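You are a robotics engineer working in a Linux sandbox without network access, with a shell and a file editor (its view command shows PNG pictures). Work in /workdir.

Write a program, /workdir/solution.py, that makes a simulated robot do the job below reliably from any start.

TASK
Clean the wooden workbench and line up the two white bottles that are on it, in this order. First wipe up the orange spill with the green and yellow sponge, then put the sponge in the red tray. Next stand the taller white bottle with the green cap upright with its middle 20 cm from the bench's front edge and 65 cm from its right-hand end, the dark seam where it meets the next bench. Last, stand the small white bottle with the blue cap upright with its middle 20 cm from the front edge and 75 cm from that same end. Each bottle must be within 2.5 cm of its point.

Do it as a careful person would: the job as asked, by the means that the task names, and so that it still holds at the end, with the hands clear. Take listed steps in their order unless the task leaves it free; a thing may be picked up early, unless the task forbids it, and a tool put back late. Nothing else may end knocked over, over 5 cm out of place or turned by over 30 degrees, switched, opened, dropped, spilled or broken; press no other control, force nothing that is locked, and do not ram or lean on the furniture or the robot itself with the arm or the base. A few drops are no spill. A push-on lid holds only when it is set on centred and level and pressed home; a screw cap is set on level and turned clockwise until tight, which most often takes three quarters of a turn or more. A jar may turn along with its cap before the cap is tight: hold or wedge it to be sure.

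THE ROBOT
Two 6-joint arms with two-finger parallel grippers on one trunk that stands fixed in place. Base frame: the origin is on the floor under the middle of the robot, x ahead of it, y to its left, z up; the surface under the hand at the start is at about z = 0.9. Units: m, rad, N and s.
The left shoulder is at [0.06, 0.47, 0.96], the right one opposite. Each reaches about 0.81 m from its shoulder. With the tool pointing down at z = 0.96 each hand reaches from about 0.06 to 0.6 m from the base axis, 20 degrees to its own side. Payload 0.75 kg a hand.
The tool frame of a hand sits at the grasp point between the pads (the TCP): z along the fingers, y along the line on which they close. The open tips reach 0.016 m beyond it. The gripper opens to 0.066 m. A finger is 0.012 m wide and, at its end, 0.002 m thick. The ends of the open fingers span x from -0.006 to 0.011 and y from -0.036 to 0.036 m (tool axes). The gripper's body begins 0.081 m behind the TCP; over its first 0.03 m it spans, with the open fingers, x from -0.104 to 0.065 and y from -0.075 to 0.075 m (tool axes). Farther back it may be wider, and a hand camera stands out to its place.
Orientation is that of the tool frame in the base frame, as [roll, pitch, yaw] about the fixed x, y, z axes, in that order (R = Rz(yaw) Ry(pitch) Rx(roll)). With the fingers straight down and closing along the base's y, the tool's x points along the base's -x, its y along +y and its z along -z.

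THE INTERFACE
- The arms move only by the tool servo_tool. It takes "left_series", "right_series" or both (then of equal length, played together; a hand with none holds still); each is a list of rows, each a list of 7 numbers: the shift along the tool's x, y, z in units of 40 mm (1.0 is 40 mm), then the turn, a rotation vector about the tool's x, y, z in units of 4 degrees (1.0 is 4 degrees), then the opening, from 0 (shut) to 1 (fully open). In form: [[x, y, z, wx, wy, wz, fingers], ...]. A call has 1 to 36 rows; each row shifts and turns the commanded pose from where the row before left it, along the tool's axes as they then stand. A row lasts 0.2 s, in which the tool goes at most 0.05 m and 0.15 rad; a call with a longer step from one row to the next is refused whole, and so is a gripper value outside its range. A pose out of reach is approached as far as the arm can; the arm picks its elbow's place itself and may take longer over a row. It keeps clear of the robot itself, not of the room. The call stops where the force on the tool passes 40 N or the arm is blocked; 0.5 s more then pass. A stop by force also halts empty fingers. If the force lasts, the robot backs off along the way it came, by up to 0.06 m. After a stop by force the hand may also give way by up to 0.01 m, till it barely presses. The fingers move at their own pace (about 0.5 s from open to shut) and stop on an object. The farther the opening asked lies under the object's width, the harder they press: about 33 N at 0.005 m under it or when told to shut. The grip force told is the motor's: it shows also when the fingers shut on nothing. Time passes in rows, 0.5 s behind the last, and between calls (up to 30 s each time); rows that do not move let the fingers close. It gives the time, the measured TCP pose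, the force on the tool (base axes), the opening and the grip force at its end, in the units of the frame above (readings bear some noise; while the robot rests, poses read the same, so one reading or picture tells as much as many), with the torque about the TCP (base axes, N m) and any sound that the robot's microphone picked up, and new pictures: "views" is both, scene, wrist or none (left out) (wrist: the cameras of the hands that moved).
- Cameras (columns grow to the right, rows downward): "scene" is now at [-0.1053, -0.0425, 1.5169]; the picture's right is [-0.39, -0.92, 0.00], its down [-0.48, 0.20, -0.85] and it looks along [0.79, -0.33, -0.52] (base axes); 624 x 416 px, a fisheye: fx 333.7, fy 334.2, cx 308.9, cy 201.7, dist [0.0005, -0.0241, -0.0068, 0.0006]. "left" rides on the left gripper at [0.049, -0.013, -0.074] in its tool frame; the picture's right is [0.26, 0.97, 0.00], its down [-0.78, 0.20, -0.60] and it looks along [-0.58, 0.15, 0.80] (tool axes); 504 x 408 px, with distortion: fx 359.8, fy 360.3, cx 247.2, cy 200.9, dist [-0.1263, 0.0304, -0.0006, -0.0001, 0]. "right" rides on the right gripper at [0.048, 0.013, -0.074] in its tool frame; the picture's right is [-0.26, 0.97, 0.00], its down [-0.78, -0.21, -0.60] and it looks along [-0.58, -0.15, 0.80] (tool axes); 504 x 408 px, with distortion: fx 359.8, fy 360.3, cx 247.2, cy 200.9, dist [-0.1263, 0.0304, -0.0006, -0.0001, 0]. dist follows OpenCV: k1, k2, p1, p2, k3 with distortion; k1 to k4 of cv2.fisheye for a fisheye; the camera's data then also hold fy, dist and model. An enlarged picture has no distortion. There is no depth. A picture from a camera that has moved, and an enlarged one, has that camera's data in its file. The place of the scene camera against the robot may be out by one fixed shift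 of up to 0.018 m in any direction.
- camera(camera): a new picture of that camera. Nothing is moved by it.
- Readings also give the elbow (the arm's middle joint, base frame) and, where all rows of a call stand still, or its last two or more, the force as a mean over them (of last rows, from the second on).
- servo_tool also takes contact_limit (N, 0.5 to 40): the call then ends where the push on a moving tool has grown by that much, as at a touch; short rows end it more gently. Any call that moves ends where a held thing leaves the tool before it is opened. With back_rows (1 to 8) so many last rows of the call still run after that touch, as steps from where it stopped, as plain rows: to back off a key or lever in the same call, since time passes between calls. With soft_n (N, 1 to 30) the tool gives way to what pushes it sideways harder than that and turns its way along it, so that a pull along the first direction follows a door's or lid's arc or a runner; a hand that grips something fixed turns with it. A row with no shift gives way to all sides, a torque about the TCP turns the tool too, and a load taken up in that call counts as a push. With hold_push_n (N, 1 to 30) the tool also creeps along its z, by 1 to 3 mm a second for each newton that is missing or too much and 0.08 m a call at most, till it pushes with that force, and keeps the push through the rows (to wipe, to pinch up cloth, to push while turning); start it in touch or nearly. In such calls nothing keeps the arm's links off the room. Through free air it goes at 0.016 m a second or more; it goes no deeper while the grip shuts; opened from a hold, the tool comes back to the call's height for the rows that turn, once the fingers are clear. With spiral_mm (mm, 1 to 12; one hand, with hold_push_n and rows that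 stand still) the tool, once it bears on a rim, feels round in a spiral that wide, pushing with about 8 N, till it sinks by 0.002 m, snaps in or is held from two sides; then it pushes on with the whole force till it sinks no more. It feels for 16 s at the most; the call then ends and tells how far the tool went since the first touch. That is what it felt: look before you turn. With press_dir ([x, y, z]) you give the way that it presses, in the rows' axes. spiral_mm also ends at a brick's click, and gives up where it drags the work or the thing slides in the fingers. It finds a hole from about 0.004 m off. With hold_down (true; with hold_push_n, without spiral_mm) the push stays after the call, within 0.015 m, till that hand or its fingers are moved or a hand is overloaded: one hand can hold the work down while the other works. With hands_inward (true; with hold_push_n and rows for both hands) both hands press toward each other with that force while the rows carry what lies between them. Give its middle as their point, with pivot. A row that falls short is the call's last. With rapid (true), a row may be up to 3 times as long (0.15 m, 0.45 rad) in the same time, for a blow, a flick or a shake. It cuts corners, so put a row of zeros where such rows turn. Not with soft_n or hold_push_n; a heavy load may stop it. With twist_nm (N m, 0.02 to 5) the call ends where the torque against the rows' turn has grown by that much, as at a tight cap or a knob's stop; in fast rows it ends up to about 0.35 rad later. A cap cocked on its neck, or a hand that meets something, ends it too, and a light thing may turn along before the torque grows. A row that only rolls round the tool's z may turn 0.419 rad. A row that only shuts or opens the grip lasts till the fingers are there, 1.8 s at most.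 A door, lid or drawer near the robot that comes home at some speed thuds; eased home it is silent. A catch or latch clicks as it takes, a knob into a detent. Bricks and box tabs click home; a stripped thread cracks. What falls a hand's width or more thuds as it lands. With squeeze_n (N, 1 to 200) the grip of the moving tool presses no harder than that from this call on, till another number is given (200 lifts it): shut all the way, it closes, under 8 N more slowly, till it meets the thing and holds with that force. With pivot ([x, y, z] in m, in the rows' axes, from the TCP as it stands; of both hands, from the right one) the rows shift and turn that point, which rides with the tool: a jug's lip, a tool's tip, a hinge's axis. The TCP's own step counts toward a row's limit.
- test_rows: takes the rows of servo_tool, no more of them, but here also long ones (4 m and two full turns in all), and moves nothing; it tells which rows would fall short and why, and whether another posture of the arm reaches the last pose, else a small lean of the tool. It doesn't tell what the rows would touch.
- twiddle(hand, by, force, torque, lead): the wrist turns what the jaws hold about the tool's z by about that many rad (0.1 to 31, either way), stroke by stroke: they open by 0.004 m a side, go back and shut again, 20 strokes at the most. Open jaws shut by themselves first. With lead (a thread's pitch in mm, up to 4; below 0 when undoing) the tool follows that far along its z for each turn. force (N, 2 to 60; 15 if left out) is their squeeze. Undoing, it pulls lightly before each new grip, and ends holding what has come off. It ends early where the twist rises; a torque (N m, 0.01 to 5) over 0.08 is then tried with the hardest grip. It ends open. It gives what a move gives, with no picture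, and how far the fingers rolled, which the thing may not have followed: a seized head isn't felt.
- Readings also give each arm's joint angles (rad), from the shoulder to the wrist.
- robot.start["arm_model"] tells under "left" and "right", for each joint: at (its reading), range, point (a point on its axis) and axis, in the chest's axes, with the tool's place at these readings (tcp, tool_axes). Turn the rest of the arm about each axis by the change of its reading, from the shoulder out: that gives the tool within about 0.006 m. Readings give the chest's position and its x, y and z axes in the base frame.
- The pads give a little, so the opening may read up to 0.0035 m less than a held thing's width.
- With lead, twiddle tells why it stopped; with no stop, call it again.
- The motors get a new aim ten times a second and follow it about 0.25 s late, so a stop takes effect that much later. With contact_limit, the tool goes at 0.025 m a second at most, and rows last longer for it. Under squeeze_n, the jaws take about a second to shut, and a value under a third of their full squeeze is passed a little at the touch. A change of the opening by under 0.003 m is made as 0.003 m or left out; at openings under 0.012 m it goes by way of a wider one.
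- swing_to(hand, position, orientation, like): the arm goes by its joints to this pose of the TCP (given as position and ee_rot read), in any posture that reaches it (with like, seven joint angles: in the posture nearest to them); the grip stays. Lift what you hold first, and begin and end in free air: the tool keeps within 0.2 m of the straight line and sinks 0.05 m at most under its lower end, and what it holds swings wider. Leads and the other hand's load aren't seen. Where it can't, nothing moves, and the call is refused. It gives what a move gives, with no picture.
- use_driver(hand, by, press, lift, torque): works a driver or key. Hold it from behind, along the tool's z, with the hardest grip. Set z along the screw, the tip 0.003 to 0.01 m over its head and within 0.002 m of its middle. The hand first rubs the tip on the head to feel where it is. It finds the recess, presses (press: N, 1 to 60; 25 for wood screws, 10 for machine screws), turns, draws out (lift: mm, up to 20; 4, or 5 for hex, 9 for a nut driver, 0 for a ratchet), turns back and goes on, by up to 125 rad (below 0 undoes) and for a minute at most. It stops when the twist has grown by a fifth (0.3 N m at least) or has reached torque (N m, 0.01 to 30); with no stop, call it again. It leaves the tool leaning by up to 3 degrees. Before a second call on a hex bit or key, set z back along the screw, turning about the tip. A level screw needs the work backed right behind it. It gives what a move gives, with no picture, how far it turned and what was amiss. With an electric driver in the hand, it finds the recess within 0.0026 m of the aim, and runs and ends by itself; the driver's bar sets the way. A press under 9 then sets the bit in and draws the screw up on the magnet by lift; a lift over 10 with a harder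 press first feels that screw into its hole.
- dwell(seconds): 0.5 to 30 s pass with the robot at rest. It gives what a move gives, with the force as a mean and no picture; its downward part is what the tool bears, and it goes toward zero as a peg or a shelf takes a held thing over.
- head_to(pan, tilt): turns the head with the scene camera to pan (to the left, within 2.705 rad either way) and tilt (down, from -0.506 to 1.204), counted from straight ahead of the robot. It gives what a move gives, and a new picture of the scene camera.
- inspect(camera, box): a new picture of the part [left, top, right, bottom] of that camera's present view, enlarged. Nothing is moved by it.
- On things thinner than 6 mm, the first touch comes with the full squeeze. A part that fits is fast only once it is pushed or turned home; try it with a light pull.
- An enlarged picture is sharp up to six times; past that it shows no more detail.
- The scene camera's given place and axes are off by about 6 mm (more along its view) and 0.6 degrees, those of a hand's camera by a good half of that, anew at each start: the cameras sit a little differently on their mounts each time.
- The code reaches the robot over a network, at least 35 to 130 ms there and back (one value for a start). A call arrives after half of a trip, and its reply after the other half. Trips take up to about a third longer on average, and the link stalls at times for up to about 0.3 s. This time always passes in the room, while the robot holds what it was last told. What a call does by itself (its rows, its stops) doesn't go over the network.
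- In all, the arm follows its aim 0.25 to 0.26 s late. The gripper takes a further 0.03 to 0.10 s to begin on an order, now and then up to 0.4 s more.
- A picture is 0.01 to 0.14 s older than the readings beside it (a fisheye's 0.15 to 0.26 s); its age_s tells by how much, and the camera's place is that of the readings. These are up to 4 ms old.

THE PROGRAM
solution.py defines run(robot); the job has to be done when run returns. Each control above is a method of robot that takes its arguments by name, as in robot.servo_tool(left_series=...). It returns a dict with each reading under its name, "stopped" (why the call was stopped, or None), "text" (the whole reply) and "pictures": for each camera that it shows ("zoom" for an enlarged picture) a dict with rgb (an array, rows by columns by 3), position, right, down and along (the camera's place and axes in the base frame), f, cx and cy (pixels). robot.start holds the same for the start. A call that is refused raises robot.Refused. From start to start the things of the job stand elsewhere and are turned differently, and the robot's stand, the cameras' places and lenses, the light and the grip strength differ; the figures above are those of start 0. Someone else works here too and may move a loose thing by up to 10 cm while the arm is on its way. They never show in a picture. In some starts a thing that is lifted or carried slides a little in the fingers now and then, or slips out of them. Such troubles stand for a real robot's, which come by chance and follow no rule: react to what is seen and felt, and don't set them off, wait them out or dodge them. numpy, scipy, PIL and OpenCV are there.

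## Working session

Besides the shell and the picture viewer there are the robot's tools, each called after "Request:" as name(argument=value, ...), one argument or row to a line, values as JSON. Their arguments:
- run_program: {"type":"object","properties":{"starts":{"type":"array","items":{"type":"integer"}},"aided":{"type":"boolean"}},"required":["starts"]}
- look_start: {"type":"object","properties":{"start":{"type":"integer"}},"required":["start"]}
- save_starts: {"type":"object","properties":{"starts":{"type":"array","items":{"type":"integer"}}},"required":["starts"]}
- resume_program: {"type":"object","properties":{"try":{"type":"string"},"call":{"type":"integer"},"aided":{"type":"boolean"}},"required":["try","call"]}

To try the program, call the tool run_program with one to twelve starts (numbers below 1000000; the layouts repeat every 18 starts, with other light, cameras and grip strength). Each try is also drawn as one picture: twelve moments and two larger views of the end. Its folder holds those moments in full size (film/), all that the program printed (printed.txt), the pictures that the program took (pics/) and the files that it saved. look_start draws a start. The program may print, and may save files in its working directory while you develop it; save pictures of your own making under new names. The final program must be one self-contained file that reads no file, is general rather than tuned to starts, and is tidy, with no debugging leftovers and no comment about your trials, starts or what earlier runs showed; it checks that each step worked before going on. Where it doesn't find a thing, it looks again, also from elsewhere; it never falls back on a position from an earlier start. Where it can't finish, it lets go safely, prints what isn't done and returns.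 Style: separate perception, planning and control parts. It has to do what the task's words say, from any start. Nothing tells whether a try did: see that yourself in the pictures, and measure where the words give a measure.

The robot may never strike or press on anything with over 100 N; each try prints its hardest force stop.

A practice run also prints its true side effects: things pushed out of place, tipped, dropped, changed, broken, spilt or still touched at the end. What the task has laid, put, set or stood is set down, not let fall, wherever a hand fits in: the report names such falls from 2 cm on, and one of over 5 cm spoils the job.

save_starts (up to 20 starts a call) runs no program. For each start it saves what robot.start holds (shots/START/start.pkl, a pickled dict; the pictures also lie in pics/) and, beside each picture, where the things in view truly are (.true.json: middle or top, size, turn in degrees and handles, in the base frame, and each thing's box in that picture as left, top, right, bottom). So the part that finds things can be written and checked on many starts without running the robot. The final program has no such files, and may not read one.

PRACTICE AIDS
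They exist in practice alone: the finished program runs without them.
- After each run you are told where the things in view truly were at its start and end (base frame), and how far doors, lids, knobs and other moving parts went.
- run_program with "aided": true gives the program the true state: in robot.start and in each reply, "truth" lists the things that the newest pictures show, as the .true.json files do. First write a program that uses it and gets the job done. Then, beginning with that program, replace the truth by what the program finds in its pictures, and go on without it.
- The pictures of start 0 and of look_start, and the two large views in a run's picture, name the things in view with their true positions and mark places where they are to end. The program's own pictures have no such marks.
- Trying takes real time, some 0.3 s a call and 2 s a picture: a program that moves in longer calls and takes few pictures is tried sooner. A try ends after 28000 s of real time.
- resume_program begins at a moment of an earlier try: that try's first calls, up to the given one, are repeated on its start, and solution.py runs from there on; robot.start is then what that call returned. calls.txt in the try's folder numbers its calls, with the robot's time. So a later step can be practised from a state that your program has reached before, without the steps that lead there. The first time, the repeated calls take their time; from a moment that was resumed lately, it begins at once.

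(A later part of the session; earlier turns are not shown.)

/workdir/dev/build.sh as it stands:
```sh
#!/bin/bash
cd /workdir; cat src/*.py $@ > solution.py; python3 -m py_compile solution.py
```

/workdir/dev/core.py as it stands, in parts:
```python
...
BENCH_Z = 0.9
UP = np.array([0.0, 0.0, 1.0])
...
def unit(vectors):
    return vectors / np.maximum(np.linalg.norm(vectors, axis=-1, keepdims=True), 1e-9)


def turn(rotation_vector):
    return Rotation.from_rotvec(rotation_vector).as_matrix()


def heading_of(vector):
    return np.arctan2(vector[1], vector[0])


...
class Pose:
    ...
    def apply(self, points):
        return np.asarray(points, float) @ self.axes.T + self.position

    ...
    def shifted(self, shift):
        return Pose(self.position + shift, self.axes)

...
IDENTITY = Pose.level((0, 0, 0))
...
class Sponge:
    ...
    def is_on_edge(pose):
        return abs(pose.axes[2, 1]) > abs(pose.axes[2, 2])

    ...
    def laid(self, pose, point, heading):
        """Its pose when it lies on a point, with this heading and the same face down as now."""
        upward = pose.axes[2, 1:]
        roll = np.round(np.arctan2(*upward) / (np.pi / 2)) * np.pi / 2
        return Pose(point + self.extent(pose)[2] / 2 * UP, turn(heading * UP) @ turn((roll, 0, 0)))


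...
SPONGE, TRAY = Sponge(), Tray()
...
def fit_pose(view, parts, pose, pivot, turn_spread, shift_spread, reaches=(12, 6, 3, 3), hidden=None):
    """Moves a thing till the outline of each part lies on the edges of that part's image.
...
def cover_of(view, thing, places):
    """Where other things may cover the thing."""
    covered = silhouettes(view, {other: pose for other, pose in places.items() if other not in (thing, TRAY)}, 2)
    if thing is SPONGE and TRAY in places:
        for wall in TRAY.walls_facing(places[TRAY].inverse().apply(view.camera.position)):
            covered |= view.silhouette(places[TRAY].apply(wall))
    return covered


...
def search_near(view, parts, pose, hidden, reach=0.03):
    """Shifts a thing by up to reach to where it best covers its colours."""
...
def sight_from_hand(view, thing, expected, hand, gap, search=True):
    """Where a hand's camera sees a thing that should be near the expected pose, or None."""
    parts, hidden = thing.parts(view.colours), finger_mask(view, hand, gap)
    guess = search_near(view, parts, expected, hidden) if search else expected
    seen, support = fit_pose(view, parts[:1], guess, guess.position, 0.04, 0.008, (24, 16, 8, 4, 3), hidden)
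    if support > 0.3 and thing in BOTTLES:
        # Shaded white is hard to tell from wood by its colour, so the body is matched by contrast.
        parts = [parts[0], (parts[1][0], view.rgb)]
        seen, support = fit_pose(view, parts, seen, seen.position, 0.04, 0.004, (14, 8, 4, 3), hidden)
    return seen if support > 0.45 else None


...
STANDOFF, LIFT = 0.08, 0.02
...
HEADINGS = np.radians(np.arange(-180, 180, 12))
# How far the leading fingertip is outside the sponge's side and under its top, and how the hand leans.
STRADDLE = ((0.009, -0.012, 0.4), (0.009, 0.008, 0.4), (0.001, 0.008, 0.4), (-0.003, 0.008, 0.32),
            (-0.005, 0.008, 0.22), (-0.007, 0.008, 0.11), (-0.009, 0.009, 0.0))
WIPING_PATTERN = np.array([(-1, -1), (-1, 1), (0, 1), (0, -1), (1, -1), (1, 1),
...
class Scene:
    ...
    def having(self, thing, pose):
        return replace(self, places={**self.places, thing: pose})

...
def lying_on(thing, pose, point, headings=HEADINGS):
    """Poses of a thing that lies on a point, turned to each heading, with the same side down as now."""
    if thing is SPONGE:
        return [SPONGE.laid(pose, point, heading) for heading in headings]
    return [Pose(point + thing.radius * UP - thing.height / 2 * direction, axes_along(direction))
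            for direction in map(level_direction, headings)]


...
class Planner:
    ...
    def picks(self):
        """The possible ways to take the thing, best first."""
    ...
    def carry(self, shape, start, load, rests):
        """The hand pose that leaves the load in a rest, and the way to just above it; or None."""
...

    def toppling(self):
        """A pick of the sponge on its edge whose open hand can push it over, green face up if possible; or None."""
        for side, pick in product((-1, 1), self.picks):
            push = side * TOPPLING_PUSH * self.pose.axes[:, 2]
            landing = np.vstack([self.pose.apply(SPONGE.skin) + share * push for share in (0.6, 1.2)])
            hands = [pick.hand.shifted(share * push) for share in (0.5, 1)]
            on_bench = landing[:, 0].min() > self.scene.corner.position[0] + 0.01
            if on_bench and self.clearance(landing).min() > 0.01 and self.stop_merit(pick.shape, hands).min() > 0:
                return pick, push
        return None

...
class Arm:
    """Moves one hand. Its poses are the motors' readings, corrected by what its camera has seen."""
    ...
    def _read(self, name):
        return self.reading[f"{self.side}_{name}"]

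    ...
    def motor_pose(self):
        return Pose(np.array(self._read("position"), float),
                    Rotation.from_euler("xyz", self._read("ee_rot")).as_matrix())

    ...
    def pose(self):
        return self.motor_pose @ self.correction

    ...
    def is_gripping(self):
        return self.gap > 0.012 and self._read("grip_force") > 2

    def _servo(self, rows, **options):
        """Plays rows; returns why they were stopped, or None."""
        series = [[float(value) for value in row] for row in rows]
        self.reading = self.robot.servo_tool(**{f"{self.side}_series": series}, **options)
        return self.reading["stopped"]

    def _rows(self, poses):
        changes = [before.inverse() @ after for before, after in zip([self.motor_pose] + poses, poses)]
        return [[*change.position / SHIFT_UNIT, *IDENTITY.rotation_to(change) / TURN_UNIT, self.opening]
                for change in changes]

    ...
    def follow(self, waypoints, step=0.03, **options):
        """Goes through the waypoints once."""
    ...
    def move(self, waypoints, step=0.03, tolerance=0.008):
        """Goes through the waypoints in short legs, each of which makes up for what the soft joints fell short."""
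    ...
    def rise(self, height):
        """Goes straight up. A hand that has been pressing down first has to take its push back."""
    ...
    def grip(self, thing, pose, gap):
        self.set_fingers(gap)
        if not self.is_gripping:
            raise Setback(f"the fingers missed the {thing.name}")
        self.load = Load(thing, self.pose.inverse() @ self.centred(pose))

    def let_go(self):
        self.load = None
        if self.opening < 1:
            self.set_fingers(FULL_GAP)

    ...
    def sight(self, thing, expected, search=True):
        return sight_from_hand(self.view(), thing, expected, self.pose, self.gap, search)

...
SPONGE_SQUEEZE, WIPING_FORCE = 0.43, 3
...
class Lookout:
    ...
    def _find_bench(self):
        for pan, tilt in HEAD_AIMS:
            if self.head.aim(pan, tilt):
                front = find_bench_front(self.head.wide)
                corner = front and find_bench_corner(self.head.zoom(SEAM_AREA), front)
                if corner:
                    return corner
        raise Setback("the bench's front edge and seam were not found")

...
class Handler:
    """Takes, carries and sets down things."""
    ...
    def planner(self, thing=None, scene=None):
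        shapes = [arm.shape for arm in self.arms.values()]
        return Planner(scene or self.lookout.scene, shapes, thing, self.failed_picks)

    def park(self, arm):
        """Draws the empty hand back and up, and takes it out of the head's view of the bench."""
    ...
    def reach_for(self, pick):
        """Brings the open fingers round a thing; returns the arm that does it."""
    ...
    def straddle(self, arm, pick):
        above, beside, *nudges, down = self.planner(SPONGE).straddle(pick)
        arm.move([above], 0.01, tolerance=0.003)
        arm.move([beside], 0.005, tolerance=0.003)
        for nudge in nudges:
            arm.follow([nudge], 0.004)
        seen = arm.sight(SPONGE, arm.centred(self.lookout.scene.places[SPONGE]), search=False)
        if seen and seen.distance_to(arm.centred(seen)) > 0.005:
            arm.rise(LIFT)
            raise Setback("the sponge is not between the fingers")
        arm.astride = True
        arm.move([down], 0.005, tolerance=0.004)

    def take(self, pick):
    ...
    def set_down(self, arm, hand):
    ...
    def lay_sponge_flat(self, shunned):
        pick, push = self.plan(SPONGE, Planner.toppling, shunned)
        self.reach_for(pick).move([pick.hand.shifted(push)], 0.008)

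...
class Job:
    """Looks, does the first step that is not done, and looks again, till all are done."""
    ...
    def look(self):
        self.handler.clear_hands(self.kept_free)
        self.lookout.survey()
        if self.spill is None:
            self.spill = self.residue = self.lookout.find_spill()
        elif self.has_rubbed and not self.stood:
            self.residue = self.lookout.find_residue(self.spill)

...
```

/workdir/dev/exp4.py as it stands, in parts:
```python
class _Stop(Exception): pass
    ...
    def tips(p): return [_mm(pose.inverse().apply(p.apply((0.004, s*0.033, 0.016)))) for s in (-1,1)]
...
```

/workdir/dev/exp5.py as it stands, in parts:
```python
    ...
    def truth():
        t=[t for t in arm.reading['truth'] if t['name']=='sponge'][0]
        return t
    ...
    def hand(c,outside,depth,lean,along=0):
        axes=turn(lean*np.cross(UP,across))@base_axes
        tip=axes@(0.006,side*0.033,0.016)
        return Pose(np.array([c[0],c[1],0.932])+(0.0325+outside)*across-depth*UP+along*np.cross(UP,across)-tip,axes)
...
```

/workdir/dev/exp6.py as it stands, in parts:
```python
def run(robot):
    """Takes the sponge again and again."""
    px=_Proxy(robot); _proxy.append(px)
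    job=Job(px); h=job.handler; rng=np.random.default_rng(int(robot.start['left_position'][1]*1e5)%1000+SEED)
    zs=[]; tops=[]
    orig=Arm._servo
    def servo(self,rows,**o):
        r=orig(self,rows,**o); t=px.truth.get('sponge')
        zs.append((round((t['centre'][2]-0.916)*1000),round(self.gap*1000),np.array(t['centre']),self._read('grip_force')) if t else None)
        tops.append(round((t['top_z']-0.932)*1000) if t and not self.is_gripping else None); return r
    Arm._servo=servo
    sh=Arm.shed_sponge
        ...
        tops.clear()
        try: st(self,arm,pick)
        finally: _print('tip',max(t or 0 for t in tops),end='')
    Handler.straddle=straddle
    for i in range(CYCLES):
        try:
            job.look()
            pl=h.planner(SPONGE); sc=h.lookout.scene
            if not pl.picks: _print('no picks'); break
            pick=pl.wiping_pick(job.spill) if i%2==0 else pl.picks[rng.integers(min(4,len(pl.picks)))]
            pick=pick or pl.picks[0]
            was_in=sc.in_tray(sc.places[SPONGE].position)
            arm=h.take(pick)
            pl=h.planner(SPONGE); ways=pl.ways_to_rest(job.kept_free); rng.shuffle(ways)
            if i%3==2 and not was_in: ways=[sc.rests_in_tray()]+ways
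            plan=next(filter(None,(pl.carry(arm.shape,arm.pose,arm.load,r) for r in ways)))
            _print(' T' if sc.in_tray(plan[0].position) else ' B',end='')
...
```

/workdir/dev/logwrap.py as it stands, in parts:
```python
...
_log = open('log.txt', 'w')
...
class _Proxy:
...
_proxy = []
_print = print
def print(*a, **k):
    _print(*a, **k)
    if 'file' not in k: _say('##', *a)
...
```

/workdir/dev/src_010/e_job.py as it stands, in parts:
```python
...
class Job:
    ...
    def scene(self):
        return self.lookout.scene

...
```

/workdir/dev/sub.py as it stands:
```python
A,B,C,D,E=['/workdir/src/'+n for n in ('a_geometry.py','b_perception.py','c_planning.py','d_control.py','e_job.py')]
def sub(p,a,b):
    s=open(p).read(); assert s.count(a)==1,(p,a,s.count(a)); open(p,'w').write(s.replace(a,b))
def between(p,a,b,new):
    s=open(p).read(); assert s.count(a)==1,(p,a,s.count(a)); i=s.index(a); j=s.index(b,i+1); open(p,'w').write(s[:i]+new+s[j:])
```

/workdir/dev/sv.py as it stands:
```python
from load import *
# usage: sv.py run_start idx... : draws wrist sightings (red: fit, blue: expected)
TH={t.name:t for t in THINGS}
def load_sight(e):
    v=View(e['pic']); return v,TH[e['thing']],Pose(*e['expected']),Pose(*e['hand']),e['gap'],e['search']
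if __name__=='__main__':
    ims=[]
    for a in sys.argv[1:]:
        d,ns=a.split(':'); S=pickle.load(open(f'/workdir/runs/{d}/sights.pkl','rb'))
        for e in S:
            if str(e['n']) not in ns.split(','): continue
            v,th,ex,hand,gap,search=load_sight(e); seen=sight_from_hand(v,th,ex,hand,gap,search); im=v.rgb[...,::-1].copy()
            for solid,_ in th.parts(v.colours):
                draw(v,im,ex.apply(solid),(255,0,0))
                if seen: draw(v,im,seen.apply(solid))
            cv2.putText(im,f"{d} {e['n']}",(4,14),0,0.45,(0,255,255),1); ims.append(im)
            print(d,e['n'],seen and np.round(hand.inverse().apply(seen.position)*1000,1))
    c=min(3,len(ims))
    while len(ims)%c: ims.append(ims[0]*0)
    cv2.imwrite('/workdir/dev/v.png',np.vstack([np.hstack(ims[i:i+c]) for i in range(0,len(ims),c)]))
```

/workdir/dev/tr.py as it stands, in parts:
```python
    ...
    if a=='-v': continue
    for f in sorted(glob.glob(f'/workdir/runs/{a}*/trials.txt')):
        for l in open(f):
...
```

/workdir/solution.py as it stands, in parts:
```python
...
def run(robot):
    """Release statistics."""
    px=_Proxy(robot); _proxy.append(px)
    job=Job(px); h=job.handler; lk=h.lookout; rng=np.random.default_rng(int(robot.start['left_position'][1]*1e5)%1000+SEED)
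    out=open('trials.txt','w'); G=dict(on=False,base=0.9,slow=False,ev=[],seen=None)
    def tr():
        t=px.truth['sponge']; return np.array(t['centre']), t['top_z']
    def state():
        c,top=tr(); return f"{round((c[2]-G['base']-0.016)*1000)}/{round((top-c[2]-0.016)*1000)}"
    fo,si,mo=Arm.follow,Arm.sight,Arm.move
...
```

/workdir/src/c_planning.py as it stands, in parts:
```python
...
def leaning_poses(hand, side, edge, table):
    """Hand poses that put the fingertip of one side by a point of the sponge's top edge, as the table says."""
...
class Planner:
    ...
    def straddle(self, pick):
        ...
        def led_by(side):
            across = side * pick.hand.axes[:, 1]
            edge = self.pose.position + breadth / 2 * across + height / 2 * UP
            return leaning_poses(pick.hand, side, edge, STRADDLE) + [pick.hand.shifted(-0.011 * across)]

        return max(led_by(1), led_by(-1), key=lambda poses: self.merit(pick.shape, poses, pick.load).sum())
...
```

```bash
cd /workdir; cat > /tmp/p.py <<'EOF'
import sys; sys.path.insert(0,'/workdir/dev')
from sub import *
sub(C,'STRADDLE = ((0.009, -0.012, 0.4), (0.009, 0.008, 0.4), (0.001, 0.008, 0.4),','STRADDLE = ((0.015, -0.012, 0.4), (0.015, 0.008, 0.4), (0.002, 0.008, 0.4),')
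sub(C,'''(-0.005, 0.008, 0.22), (-0.007, 0.008, 0.11), (-0.009, 0.009, 0.0))''','''(-0.006, 0.008, 0.22), (-0.009, 0.008, 0.11), (-0.012, 0.009, 0.0))''')
sub(C,'''            return leaning_poses(pick.hand, side, edge, STRADDLE) + [pick.hand.shifted(-0.011 * across)]
''','''            return leaning_poses(pick.hand, side, edge, STRADDLE)
''')
sub(E,'above, beside, *nudges, down = ','above, beside, *nudges = ')
sub(E,'''        arm.move([down], 0.005, tolerance=0.004)
''','''        arm.move([arm.pose.shifted((pick.hand.position[2] - arm.pose.position[2]) * UP)], 0.005, tolerance=0.005)
''')
sub(B,'''    seen, support = fit_pose(view, parts[:1], guess,''','''    if thing is SPONGE and expected.axes[2, 2] < 0.5:
        parts = parts[1:]
    guess = search_near(view, parts, expected, hidden) if search else expected
    seen, support = fit_pose(view, parts[:1], guess,''')
sub(B,'''    guess = search_near(view, parts, expected, hidden) if search else expected
    if thing is SPONGE and''','''    if thing is SPONGE and''')
EOF
python3 /tmp/p.py
cat > dev/exp8.py <<'EOF'


def run(robot):
    """Release statistics."""
    px=_Proxy(robot); _proxy.append(px)
    job=Job(px); h=job.handler; lk=h.lookout; rng=np.random.default_rng(int(robot.start['left_position'][1]*1e5)%1000+SEED)
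    out=open('trials.txt','w'); G=dict(base=0.9,seen=None,kind='A',tips=[],pre='')
    lk.notice_moves=lambda: False
    def tr():
        t=px.truth['sponge']; return np.array(t['centre']), t['top_z']
    def st():
        c,top=tr(); return round((c[2]-G['base']-0.016)*1000),round((top-c[2]-0.016)*1000)
    def state(): return '%d/%d'%st()
    def free(): a,b=st(); return a<3 or (abs(a-16.5)<1.1 and abs(b-16.5)<1.1)
    sv=Arm._servo
    def servo(self,rows,**o):
        r=sv(self,rows,**o); G['tips'].append(st()[1]); return r
    Arm._servo=servo
    sd=Handler.straddle
    def straddle(self,arm,pick):
        G['tips']=[]
        try: sd(self,arm,pick)
        finally: G['pre']=f"tip{max(G['tips'][:-2],default=0)},{G['tips'][-1]}"
        s=arm.sight(SPONGE,arm.astride,search=False)
        G['pre']+=' r'+(str(round(np.degrees(np.arcsin(s.axes[2,1])))) if s else 'N')
    Handler.straddle=straddle
    def leave(self,arm):
        n=px.n; arm.let_go(); kind=G['kind']; ev=[state()]; c0=tr()[0]; hand=arm.pose; lying=arm.astride
        tip=hand.apply((0.004,0,0.016)); depth=lying.position[2]+0.016-tip[2]
        if kind=='A': arm.follow([hand.shifted(0.06*UP)],0.04)
        if kind=='B': arm._servo(arm._rows([arm.motor_pose.shifted(0.075*UP)]),rapid=True)
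        if kind in 'CD':
            fw=unit(np.cross(hand.axes[:,1],UP)); fw*=np.sign(fw@hand.axes[:,2]+1e-6*0) if abs(fw@hand.axes[:,2])>0.05 else 1
            s=(lying.position-tip)@fw+0.0475+0.018
            end=hand.shifted(s*fw+(depth-0.021)*UP)
            if kind=='C': arm.follow([end.shifted(0.005*fw)],0.035)
            else: arm.move([end],0.006,0.005)
            d=arm.pose.position-hand.position
            ev.append(f"go{round(d@fw*1000)} dr{round(d@hand.axes[:,1]*1000)} drag{round((tr()[0]-c0)@fw*1000)} {state()}")
            arm.follow([arm.pose.shifted(0.06*UP)],0.04)
        ev.append(f'up{round((arm.pose.position[2]-hand.position[2])*1000)} ={state()}')
        G['seen']=arm.sight(SPONGE,replace(lying,position=np.array([*tr()[0][:2],lying.position[2]])))
        if not free():
            ev.append('CAUGHT')
            for k in range(8):
                p=arm.pose.position.copy(); p[2]=hand.position[2]+depth+(0.014 if k<4 else -0.004)
                arm.move([Pose(p,turn((0.3 if k%2 else -0.3)*unit(np.cross(hand.axes[:,1],UP)))@hand.axes)],0.012,0.005)
                ev.append(state())
                if free():
                    arm.move([Pose(p+0.02*UP,hand.axes)],0.012); ev.append('^'+state())
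                    if free(): break
            G['seen']=arm.sight(SPONGE,replace(lying,position=np.array([*tr()[0][:2],lying.position[2]])))
        arm.astride=None
        print(n,arm.side[0],G['pre'],kind,f'd{round(depth*1000)}',*ev,'mv',round(np.linalg.norm((tr()[0]-c0)[:2])*1000),file=out); out.flush(); G['pre']='-'
    Handler.leave_sponge=leave
    need=True; home=None; bad=0
    for i in range(CYCLES):
        try:
            if px.n>CALLS or bad>3: break
            if need: job.look(); need=False
            pl=h.planner(SPONGE); sc=lk.scene; pose=sc.places[SPONGE]
            if SPONGE.is_on_edge(pose):
                need=True; print('toppling'); h.lay_sponge_flat(job.kept_free); continue
            if not pl.picks: _print('no picks'); break
            pick=pl.picks[0]
            for a in h.arms.values():
                if a.shape is not pick.shape: h.park(a)
            arm=h.reach_for(pick); arm.grip(SPONGE,pose,SPONGE_SQUEEZE*0.065); f0=arm._read('grip_force'); arm.rise(LIFT); h.failed_picks.clear()
            G['pre']+=f" f{f0:.0f}>{arm._read('grip_force'):.0f} {state()}"
            if home is None: home=np.array([sc.corner.position[0]+0.13,sc.corner.position[1]+0.6,BENCH_Z])
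            rests=lying_on(SPONGE,pose,home+rng.normal(0,0.008,3)*(1,1,0),HEADINGS+rng.random()*0.2)
            plan=h.planner(SPONGE).carry(arm.shape,arm.pose,arm.load,rests)
            if plan is None: plan=(arm.pose.shifted(-0.018*UP),[arm.pose])
            arm.move(plan[1],0.02); G['kind']=KINDS[i%len(KINDS)]
            h.set_down(arm,plan[0]); s2=G['seen']; bad=0
            c=tr()[0]
            if s2 is None or c[2]-G['base']>0.019: need=True; continue
            lk.scene=lk.scene.having(SPONGE,SPONGE.laid(s2,np.array([c[0],c[1],G['base']]),heading_of(s2.axes[:,0])))
            arm.correction=IDENTITY
        except (Setback,StopIteration) as e:
            print('Setback',i,str(e)[:50]); need=True; bad+=1
            if 'not found' in str(e): break
    _log.close(); _pickle.dump(_sights, open('sights.pkl', 'wb'))
SEED,CYCLES,CALLS=0,60,800
KINDS='BCBDA'
EOF
dev/build.sh dev/logwrap.py dev/exp8.py; cd dev; cat load.py | head -20; cd ..; python3 - <<'EOF'
import sys; sys.path.insert(0,'dev')
import subprocess
EOF
cat src/*.py > dev/core.py; cd dev; python3 sv.py 026_start15:$(grep -B1 "sight sponge" ../runs/026_start15/log.txt | grep "cam view" | awk '$1>155 && $1<200{printf "%s,",$1}')
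```

```text
import glob,sys,pickle,json,time
sys.path.insert(0,'/workdir/dev')
src=''.join(open(f).read() for f in sorted(glob.glob('/workdir/src/*.py')))
open('/workdir/dev/core.py','w').write(src)
from core import *
import core
np.set_printoptions(precision=4,suppress=True,linewidth=170)
def draw(v,im,solid,col=(0,0,255),s=1):
    for p in v.project(v.outline(solid)[0]):
        if np.abs(p).max()<3000: cv2.circle(im,(int((p[0]+.5)*s),int((p[1]+.5)*s)),0,col,-1)
def truthd(T): return {t['name']:t for t in T}
def pic(path):
    path=path.rsplit('.',1)[0] if path.endswith(('.png','.json')) else path
    d=json.load(open(path+'.json')); d['rgb']=cv2.imread(path+'.png')[...,::-1].copy(); return d
NAMES={'tall bottle':'tyre sealant bottle','small bottle':'thread lock bottle','sponge':'sponge','red tray':'red tray'}
026_start15 161 [35.8  9.8 52.7]
026_start15 176 [37.6  8.4 74.5]
026_start15 179 [16.5  2.2 48.2]
026_start15 193 [36.5 10.3 54.2]
```

View /workdir/dev/v.png

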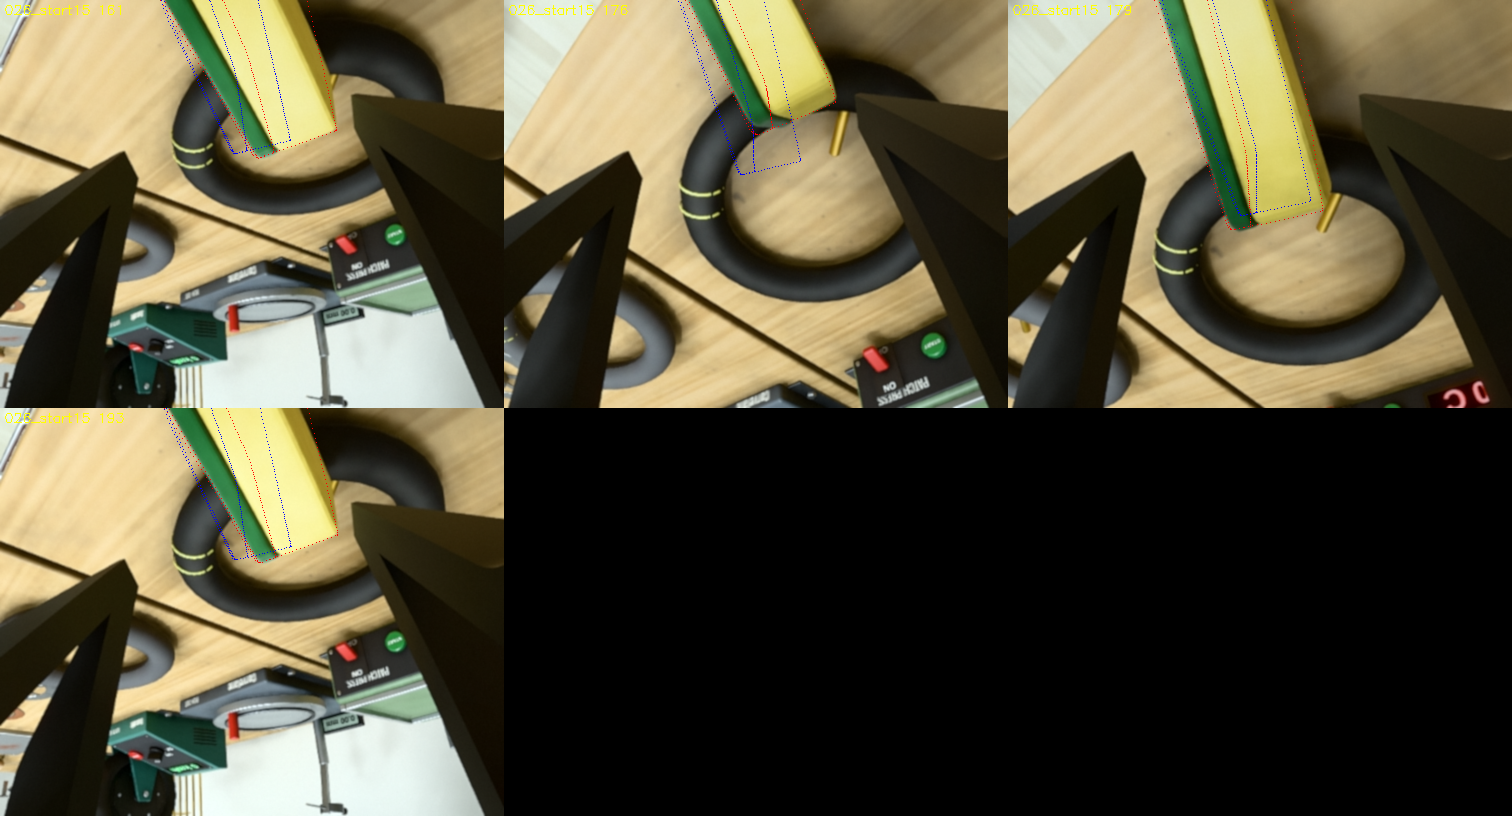

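Request:
run_program(
  starts=[1,10,15,4,19,28],
  aided=true,
)

```text
start 1: the program ran to its end; ended at 878 s after 807 calls; force stops 0; side effects: none; picture: runs/027_start1/film.png
truly, at the start (base frame, m): sponge middle [0.261, 0.021, 0.916]; red tray middle [0.45, -0.18, 0.922], turned 90.0 degrees; tyre sealant bottle middle [0.428, 0.266, 0.965], turned -68.0 degrees; tyre bench top top [0.368, 0.12, 0.9], turned -90.0 degrees; thread lock bottle middle [0.323, 0.281, 0.945], turned -138.0 degrees; tube patch middle [0.3, -0.22, 0.901], turned 90.0 degrees; tube patch middle [0.32, -0.26, 0.901], turned 90.0 degrees; tube patch middle [0.3, -0.3, 0.901], turned 90.0 degrees; air hose middle [0.637, 0.143, 0.912]; rubber mallet middle [0.545, 0.42, 0.929], turned 90.0 degrees; half-filled inner tube middle [0.4, -0.48, 0.915], turned 130.0 degrees
truly, at the end (base frame, m): sponge middle [0.355, -0.018, 0.916]; red tray middle [0.456, -0.192, 0.922], turned 93.0 degrees; tyre sealant bottle middle [0.428, 0.266, 0.965], turned -68.0 degrees; tyre bench top top [0.368, 0.12, 0.9], turned -90.0 degrees; thread lock bottle middle [0.323, 0.281, 0.945], turned -138.0 degrees; tube patch middle [0.3, -0.22, 0.901], turned 90.0 degrees; air hose middle [0.637, 0.143, 0.912]; tube patch middle [0.32, -0.26, 0.901], turned 90.0 degrees; air chuck middle [0.71, 0.015, 0.957], turned -90.0 degrees; tube patch middle [0.3, -0.3, 0.901], turned 90.0 degrees; rubber mallet middle [0.545, 0.42, 0.929], turned 90.0 degrees; scooter wheel middle [0.37, 0.72, 0.925], turned -70.0 degrees; small tyre middle [0.452, -0.102, 0.61], turned 115.0 degrees; tyre inflator vent button middle [0.78, 0.095, 0.991], slid to -0.0 (shut 0.0, open 0.003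); tyre inflator fill button middle [0.78, 0.145, 0.991], slid to -0.0 (shut 0.0, open 0.003); small tyre middle [0.451, -0.105, 0.56], turned 161.0 degrees
truly, parts that move: patch press power switch turns from 0 (shut) to 50 (open) degrees: -0 at the start, -0 to -0 on the way, -0 at the end; patch press start button slides from 0 (shut) to 3 (open) mm: -0 at the start, -0 to -0 on the way, -0 at the end; tyre inflator vent button slides from 0 (shut) to 3 (open) mm: -0 at the start, -0 to -0 on the way, -0 at the end; tyre inflator fill button slides from 0 (shut) to 3 (open) mm: -0 at the start, -0 to -0 on the way, -0 at the end; tyre inflator pressure dial turns from 0 (shut) to 120 (open) degrees: -0 at the start, -0 to -0 on the way, -0 at the end; bead breaker lever turns from 0 (shut) to 70 (open) degrees: -0 at the start, -0 to -0 on the way, -0 at the end
Setback 2 the fingers missed the sponge
toppling
toppling
Setback 19 the sponge slipped out of the hand
toppling

start 10: the program ran to its end; ended at 911 s after 806 calls; force stops 0; side effects: none; picture: runs/027_start10/film.png
truly, at the start (base frame, m): sponge middle [0.405, -0.148, 0.916]; red tray middle [0.447, -0.337, 0.922], turned 167.0 degrees; tyre sealant bottle middle [0.441, 0.126, 0.965], turned 99.0 degrees; tyre bench top top [0.368, 0.02, 0.9], turned -90.0 degrees; thread lock bottle middle [0.261, 0.155, 0.945], turned -34.0 degrees; tube patch middle [0.3, -0.32, 0.901], turned 90.0 degrees; tube patch middle [0.32, -0.36, 0.901], turned 90.0 degrees; tube patch middle [0.3, -0.4, 0.901], turned 90.0 degrees; air hose middle [0.637, 0.043, 0.912]; half-filled inner tube middle [0.4, -0.58, 0.915], turned 130.0 degrees; air chuck middle [0.71, -0.085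, 0.957], turned -90.0 degrees
truly, at the end (base frame, m): sponge middle [0.363, -0.124, 0.916]; red tray middle [0.436, -0.415, 0.922], turned 167.0 degrees; tyre sealant bottle middle [0.441, 0.126, 0.965], turned 99.0 degrees; tyre bench top top [0.368, 0.02, 0.9], turned -90.0 degrees; thread lock bottle middle [0.261, 0.155, 0.945], turned -34.0 degrees; air hose middle [0.637, 0.043, 0.912]; tube patch middle [0.3, -0.32, 0.901], turned 90.0 degrees; air chuck middle [0.71, -0.085, 0.957], turned -90.0 degrees; tube patch middle [0.32, -0.36, 0.901], turned 90.0 degrees; scooter wheel middle [0.37, 0.62, 0.925], turned -70.0 degrees; tube patch middle [0.3, -0.4, 0.901], turned 90.0 degrees; rubber mallet middle [0.545, 0.32, 0.929], turned 90.0 degrees; small tyre middle [0.452, -0.202, 0.61], turned 115.0 degrees; tyre inflator vent button middle [0.78, -0.005, 0.991], slid to -0.0 (shut 0.0, open 0.003); tyre inflator fill button middle [0.78, 0.045, 0.991], slid to -0.0 (shut 0.0, open 0.003); tyre inflator pressure dial middle [0.782, 0.12, 1.0], turned to -0.0 degrees (shut 0.0, open 120.0)
truly, parts that move: patch press start button slides from 0 (shut) to 3 (open) mm: -0 at the start, -0 to -0 on the way, -0 at the end; patch press power switch turns from 0 (shut) to 50 (open) degrees: -0 at the start, -0 to -0 on the way, -0 at the end; tyre inflator vent button slides from 0 (shut) to 3 (open) mm: -0 at the start, -0 to -0 on the way, -0 at the end; tyre inflator fill button slides from 0 (shut) to 3 (open) mm: -0 at the start, -0 to -0 on the way, -0 at the end; tyre inflator pressure dial turns from 0 (shut) to 120 (open) degrees: -0 at the start, -0 to -0 on the way, -0 at the end

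start 15: the program ran to its end; ended at 871 s after 819 calls; force stops 2, the hardest at 40 N; side effects: none; picture: runs/027_start15/film.png
truly, at the start (base frame, m): sponge middle [0.313, -0.24, 0.916]; red tray middle [0.457, -0.224, 0.922], turned 85.0 degrees; tyre sealant bottle middle [0.474, 0.118, 0.965], turned -84.0 degrees; tyre bench top top [0.368, 0.02, 0.9], turned -90.0 degrees; thread lock bottle middle [0.39, 0.141, 0.945], turned -27.0 degrees; tube patch middle [0.3, -0.32, 0.901], turned 90.0 degrees; tube patch middle [0.32, -0.36, 0.901], turned 90.0 degrees; tube patch middle [0.3, -0.4, 0.901], turned 90.0 degrees; air hose middle [0.637, 0.043, 0.912]; air chuck middle [0.71, -0.085, 0.957], turned -90.0 degrees
truly, at the end (base frame, m): sponge middle [0.355, -0.133, 0.916]; red tray middle [0.47, -0.2, 0.922], turned 68.0 degrees; tyre sealant bottle middle [0.474, 0.118, 0.965], turned -84.0 degrees; tyre bench top top [0.368, 0.02, 0.9], turned -90.0 degrees; thread lock bottle middle [0.39, 0.141, 0.945], turned -27.0 degrees; tube patch middle [0.3, -0.32, 0.901], turned 90.0 degrees; air hose middle [0.637, 0.043, 0.912]; tube patch middle [0.32, -0.36, 0.901], turned 90.0 degrees; scooter wheel middle [0.37, 0.62, 0.925], turned -70.0 degrees; air chuck middle [0.71, -0.085, 0.957], turned -90.0 degrees; tube patch middle [0.3, -0.4, 0.901], turned 90.0 degrees; rubber mallet middle [0.545, 0.32, 0.929], turned 90.0 degrees; small tyre middle [0.452, -0.202, 0.61], turned 115.0 degrees; tyre inflator vent button middle [0.78, -0.005, 0.991], slid to -0.0 (shut 0.0, open 0.003); tyre inflator fill button middle [0.78, 0.045, 0.991], slid to -0.0 (shut 0.0, open 0.003); small tyre middle [0.451, -0.205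, 0.56], turned 161.0 degrees
truly, parts that move: patch press start button slides from 0 (shut) to 3 (open) mm: -0 at the start, -0 to -0 on the way, -0 at the end; patch press power switch turns from 0 (shut) to 50 (open) degrees: -0 at the start, -0 to -0 on the way, -0 at the end; tyre inflator vent button slides from 0 (shut) to 3 (open) mm: -0 at the start, -0 to -0 on the way, -0 at the end; tyre inflator fill button slides from 0 (shut) to 3 (open) mm: -0 at the start, -0 to -0 on the way, -0 at the end
Setback 1 the right hand was stopped in row 2 (right hand): 
Setback 16 the right hand was stopped in row 2 (right hand):

start 4: the program ran to its end; ended at 903 s after 815 calls; force stops 1, the hardest at 40 N; side effects: none; picture: runs/027_start4/film.png
truly, at the start (base frame, m): sponge middle [0.324, -0.212, 0.916]; red tray middle [0.468, -0.333, 0.922], turned 180.0 degrees; tyre sealant bottle middle [0.426, 0.131, 0.965], turned -106.0 degrees; tyre bench top top [0.368, 0.02, 0.9], turned -90.0 degrees; thread lock bottle middle [0.365, 0.122, 0.945], turned -98.0 degrees; tube patch middle [0.3, -0.32, 0.901], turned 90.0 degrees; tube patch middle [0.32, -0.36, 0.901], turned 90.0 degrees; tube patch middle [0.3, -0.4, 0.901], turned 90.0 degrees; air hose middle [0.637, 0.043, 0.912]; half-filled inner tube middle [0.4, -0.58, 0.915], turned 130.0 degrees; air chuck middle [0.71, -0.085, 0.957], turned -90.0 degrees
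truly, at the end (base frame, m): sponge middle [0.335, -0.123, 0.916]; red tray middle [0.468, -0.333, 0.922], turned 180.0 degrees; tyre sealant bottle middle [0.426, 0.131, 0.965], turned -106.0 degrees; tyre bench top top [0.368, 0.02, 0.9], turned -90.0 degrees; thread lock bottle middle [0.365, 0.122, 0.945], turned -98.0 degrees; tube patch middle [0.3, -0.32, 0.901], turned 90.0 degrees; tube patch middle [0.32, -0.36, 0.901], turned 90.0 degrees; tube patch middle [0.3, -0.4, 0.901], turned 90.0 degrees; scooter wheel middle [0.37, 0.62, 0.925], turned -70.0 degrees; air hose middle [0.637, 0.043, 0.912]; rubber mallet middle [0.545, 0.32, 0.929], turned 90.0 degrees; air chuck middle [0.71, -0.085, 0.957], turned -90.0 degrees; small tyre middle [0.452, -0.202, 0.61], turned 115.0 degrees; small tyre middle [0.451, -0.205, 0.56], turned 161.0 degrees
truly, parts that move: patch press start button slides from 0 (shut) to 3 (open) mm: -0 at the start, -0 to -0 on the way, -0 at the end; patch press power switch turns from 0 (shut) to 50 (open) degrees: -0 at the start, -0 to -0 on the way, -0 at the end; tyre inflator vent button slides from 0 (shut) to 3 (open) mm: -0 at the start, -0 to -0 on the way, -0 at the end; tyre inflator fill button slides from 0 (shut) to 3 (open) mm: -0 at the start, -0 to -0 on the way, -0 at the end
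Setback 16 the right hand was stopped in row 2 (right hand): 
toppling

start 19: the program ran to its end; ended at 855 s after 806 calls; force stops 0; side effects: sponge tipped; sponge is still touched; picture: runs/027_start19/film.png
truly, at the start (base frame, m): sponge middle [0.261, 0.021, 0.916]; red tray middle [0.45, -0.18, 0.922], turned 90.0 degrees; tyre sealant bottle middle [0.428, 0.266, 0.965], turned -68.0 degrees; tyre bench top top [0.368, 0.12, 0.9], turned -90.0 degrees; thread lock bottle middle [0.323, 0.281, 0.945], turned -138.0 degrees; tube patch middle [0.3, -0.22, 0.901], turned 90.0 degrees; tube patch middle [0.32, -0.26, 0.901], turned 90.0 degrees; tube patch middle [0.3, -0.3, 0.901], turned 90.0 degrees; air hose middle [0.637, 0.143, 0.912]; rubber mallet middle [0.545, 0.42, 0.929], turned 90.0 degrees; air chuck middle [0.71, 0.015, 0.957], turned -90.0 degrees
truly, at the end (base frame, m): sponge middle [0.381, -0.034, 0.933]; red tray middle [0.459, -0.191, 0.922], turned 89.0 degrees; tyre sealant bottle middle [0.428, 0.266, 0.965], turned -68.0 degrees; tyre bench top top [0.368, 0.12, 0.9], turned -90.0 degrees; thread lock bottle middle [0.323, 0.281, 0.945], turned -138.0 degrees; tube patch middle [0.3, -0.22, 0.901], turned 90.0 degrees; tube patch middle [0.32, -0.26, 0.901], turned 90.0 degrees; tube patch middle [0.3, -0.3, 0.901], turned 90.0 degrees; air hose middle [0.637, 0.143, 0.912]; small tyre middle [0.452, -0.102, 0.61], turned 115.0 degrees; air chuck middle [0.71, 0.015, 0.957], turned -90.0 degrees; rubber mallet middle [0.545, 0.42, 0.929], turned 90.0 degrees; scooter wheel middle [0.37, 0.72, 0.925], turned -70.0 degrees; small tyre middle [0.451, -0.105, 0.56], turned 161.0 degrees; small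 tyre middle [0.448, -0.104, 0.51], turned -120.0 degrees; tyre inflator vent button middle [0.78, 0.095, 0.991], slid to -0.0 (shut 0.0, open 0.003)
truly, parts that move: patch press start button slides from 0 (shut) to 3 (open) mm: -0 at the start, -0 to -0 on the way, -0 at the end; patch press power switch turns from 0 (shut) to 50 (open) degrees: -0 at the start, -0 to -0 on the way, -0 at the end; tyre inflator vent button slides from 0 (shut) to 3 (open) mm: -0 at the start, -0 to -0 on the way, -0 at the end; tyre inflator fill button slides from 0 (shut) to 3 (open) mm: -0 at the start, -0 to -0 on the way, -0 at the end
toppling
toppling
Setback 12 the sponge slipped out of the hand
toppling
Setback 22 the fingers missed the sponge

start 28: the program ran to its end; ended at 857 s after 834 calls; force stops 0; side effects: none; picture: runs/027_start28/film.png
truly, at the start (base frame, m): sponge middle [0.405, -0.148, 0.916]; red tray middle [0.447, -0.337, 0.922], turned 167.0 degrees; tyre sealant bottle middle [0.441, 0.126, 0.965], turned 99.0 degrees; tyre bench top top [0.368, 0.02, 0.9], turned -90.0 degrees; thread lock bottle middle [0.261, 0.155, 0.945], turned -34.0 degrees; tube patch middle [0.3, -0.32, 0.901], turned 90.0 degrees; tube patch middle [0.32, -0.36, 0.901], turned 90.0 degrees; tube patch middle [0.3, -0.4, 0.901], turned 90.0 degrees; air hose middle [0.637, 0.044, 0.912]; half-filled inner tube middle [0.4, -0.58, 0.915], turned 130.0 degrees; air chuck middle [0.71, -0.085, 0.957], turned -90.0 degrees
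truly, at the end (base frame, m): sponge middle [0.343, -0.135, 0.916]; red tray middle [0.447, -0.337, 0.922], turned 167.0 degrees; tyre sealant bottle middle [0.441, 0.126, 0.965], turned 99.0 degrees; tyre bench top top [0.368, 0.02, 0.9], turned -90.0 degrees; thread lock bottle middle [0.261, 0.155, 0.945], turned -34.0 degrees; tube patch middle [0.3, -0.32, 0.901], turned 90.0 degrees; air hose middle [0.637, 0.044, 0.912]; tube patch middle [0.32, -0.36, 0.901], turned 90.0 degrees; scooter wheel middle [0.37, 0.62, 0.925], turned -70.0 degrees; air chuck middle [0.71, -0.085, 0.957], turned -90.0 degrees; tube patch middle [0.3, -0.4, 0.901], turned 90.0 degrees; rubber mallet middle [0.545, 0.32, 0.929], turned 90.0 degrees; small tyre middle [0.452, -0.202, 0.61], turned 115.0 degrees; tyre inflator vent button middle [0.78, -0.005, 0.991], slid to -0.0 (shut 0.0, open 0.003); tyre inflator fill button middle [0.78, 0.045, 0.991], slid to -0.0 (shut 0.0, open 0.003); small tyre middle [0.451, -0.204, 0.56], turned 161.0 degrees
truly, parts that move: compressor power switch turns from 0 (shut) to 50 (open) degrees: -0 at the start, -0 to -0 on the way, -0 at the end; patch press start button slides from 0 (shut) to 3 (open) mm: -0 at the start, -0 to -0 on the way, -0 at the end; patch press power switch turns from 0 (shut) to 50 (open) degrees: -0 at the start, -0 to -0 on the way, -0 at the end; tyre inflator vent button slides from 0 (shut) to 3 (open) mm: -0 at the start, -0 to -0 on the way, -0 at the end; tyre inflator fill button slides from 0 (shut) to 3 (open) mm: -0 at the start, -0 to -0 on the way, -0 at the end; tyre inflator pressure dial turns from 0 (shut) to 120 (open) degrees: -0 at the start, -0 to -0 on the way, -0 at the end
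```

```bash
cd /workdir; cat > dev/tr.py <<'EOF'
import sys,glob,re,collections,numpy as np
S=collections.defaultdict(lambda:[0,0]); tips=[]; drags=collections.defaultdict(list)
for f in sorted(glob.glob(f'/workdir/runs/{sys.argv[1]}*/trials.txt')):
    for l in open(f):
        k=re.search(r' ([A-Z]) d',l).group(1); S[k][0]+=1; S[k][1]+='CAUGHT' in l
        m=re.search(r'tip(\d+),(\d+)',l); t=m and max(map(int,m.groups())); tips.append(t)
        m=re.search(r'drag(-?\d+)',l)
        if m: drags[k].append(int(m.group(1)))
        if 'CAUGHT' in l or (t or 0)>8: print(f.split('/')[-2][9:],l.strip())
print(dict(S)); print('tips',collections.Counter(tips)); print({k:sorted(v) for k,v in drags.items()})
EOF
python3 dev/tr.py 027
```

```text
1 43 r tip0,0 r0 f12>11 18/2 B d21 0/0 up51 =19/10 CAUGHT 11/10 21/15 18/2 22/15 1/1 ^0/0 mv 1
1 120 r tip16,16 rN C d25 17/16 go63 dr-1 drag3 16/17 up39 =17/16 mv 3
1 186 r tip14,0 r0 f11>10 14/4 A d20 0/0 up34 =8/8 CAUGHT 12/11 8/8 0/0 ^0/0 mv 2
1 233 r tip9,0 r1 f11>9 13/3 B d18 0/0 up47 =0/0 mv 0
1 268 r tip1,0 r0 f11>12 16/2 C d22 0/0 go60 dr-1 drag40 0/0 up33 =6/6 CAUGHT 9/10 0/0 ^0/0 mv 48
1 311 r tip7,0 r0 f10>9 13/4 B d21 0/0 up48 =18/6 CAUGHT 0/0 ^0/0 mv 11
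1 485 r tip11,2 r4 f13>12 21/3 B d15 0/0 up49 =0/0 mv 0
1 516 r tip10,2 r3 f11>10 18/5 D d15 0/0 go57 dr0 drag0 0/0 up28 =0/0 mv 0
1 555 r tip1,0 r0 f12>11 17/2 A d24 0/0 up32 =3/4 CAUGHT 10/10 0/0 ^0/0 mv 4
1 600 r tip9,0 r0 f12>12 16/2 B d25 0/0 up47 =5/5 mv 14
1 635 r tip10,0 r0 f12>12 18/2 C d27 0/0 go64 dr0 drag1 0/0 up46 =0/0 mv 1
1 669 r tip9,0 r0 f12>11 15/2 B d9 0/0 up51 =0/0 mv 17
1 742 r tip19,16 rN f3>2 36/18 A d11 17/16 up40 =17/16 mv 0
10 497 r tip1,0 r0 f12>10 13/3 A d19 0/0 up38 =10/9 CAUGHT 0/0 ^0/0 mv 11
10 597 r tip0,0 r0 f11>11 16/2 B d22 0/0 up54 =22/10 CAUGHT 0/0 ^0/0 mv 18
10 670 r tip0,0 r0 f12>10 14/3 A d24 0/0 up39 =9/8 CAUGHT 0/0 ^0/0 mv 11
19 250 r tip15,17 rN f3>3 32/18 C d20 17/16 go62 dr-2 drag23 16/17 up28 =17/16 mv 23
19 354 r tip13,16 rN f3>3 37/17 A d23 17/16 up35 =17/16 mv 0
19 416 r tip10,1 r1 f12>11 17/4 C d16 0/0 go56 dr-2 drag3 0/0 up24 =0/0 mv 3
19 453 r tip11,17 rN f2>2 37/19 B d15 17/16 up50 =17/16 mv 0
19 520 r tip4,0 r0 f11>10 19/3 A d23 0/0 up33 =6/5 CAUGHT 11/11 0/0 ^0/0 mv 4
19 597 r tip9,0 r-1 f11>11 14/1 C d27 0/0 go60 dr1 drag2 0/0 up39 =0/0 mv 2
19 705 r tip10,0 r-1 f13>11 19/2 A d24 0/0 up37 =6/7 CAUGHT 13/13 0/0 ^0/0 mv 5
19 780 r tip9,0 r-1 f11>12 20/1 C d25 0/0 go58 dr0 drag5 0/0 up34 =0/0 mv 5
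28 172 r tip1,0 r0 f12>11 15/3 A d22 0/0 up37 =7/7 CAUGHT 0/0 ^0/0 mv 8
28 344 r tip0,0 r0 f12>10 11/4 A d20 0/0 up40 =11/10 CAUGHT 4/4 0/0 ^0/0 mv 6
28 515 r tip3,0 r0 f12>11 14/3 A d21 0/0 up40 =14/9 CAUGHT 0/0 ^0/0 mv 6
28 681 r tip1,0 r0 f12>11 14/3 A d22 0/0 up38 =9/8 CAUGHT 6/5 0/1 ^0/0 mv 5
28 722 r tip2,0 r0 f12>11 15/3 B d23 0/0 up54 =26/8 CAUGHT 0/0 ^0/0 mv 16
4 806 r tip1,0 r0 f11>10 13/3 A d18 0/0 up40 =13/12 CAUGHT 0/0 ^0/0 mv 18
{'B': [52, 4], 'C': [31, 1], 'A': [25, 11], 'D': [26, 0]}
tips Counter({1: 51, 0: 30, 2: 17, 3: 10, 9: 5, 10: 4, 5: 3, 4: 3, 16: 2, 7: 2, 17: 2, 14: 1, 6: 1, 11: 1, 19: 1, 8: 1})
{'C': [0, 0, 0, 0, 0, 0, 0, 0, 0, 0, 1, 1, 1, 1, 1, 1, 1, 1, 1, 1, 1, 2, 3, 3, 5, 10, 13, 16, 18, 23, 40], 'D': [0, 0, 0, 0, 0, 0, 0, 0, 0, 0, 1, 1, 1, 1, 1, 1, 1, 1, 1, 2, 4, 4, 6, 6, 15, 19]}
```

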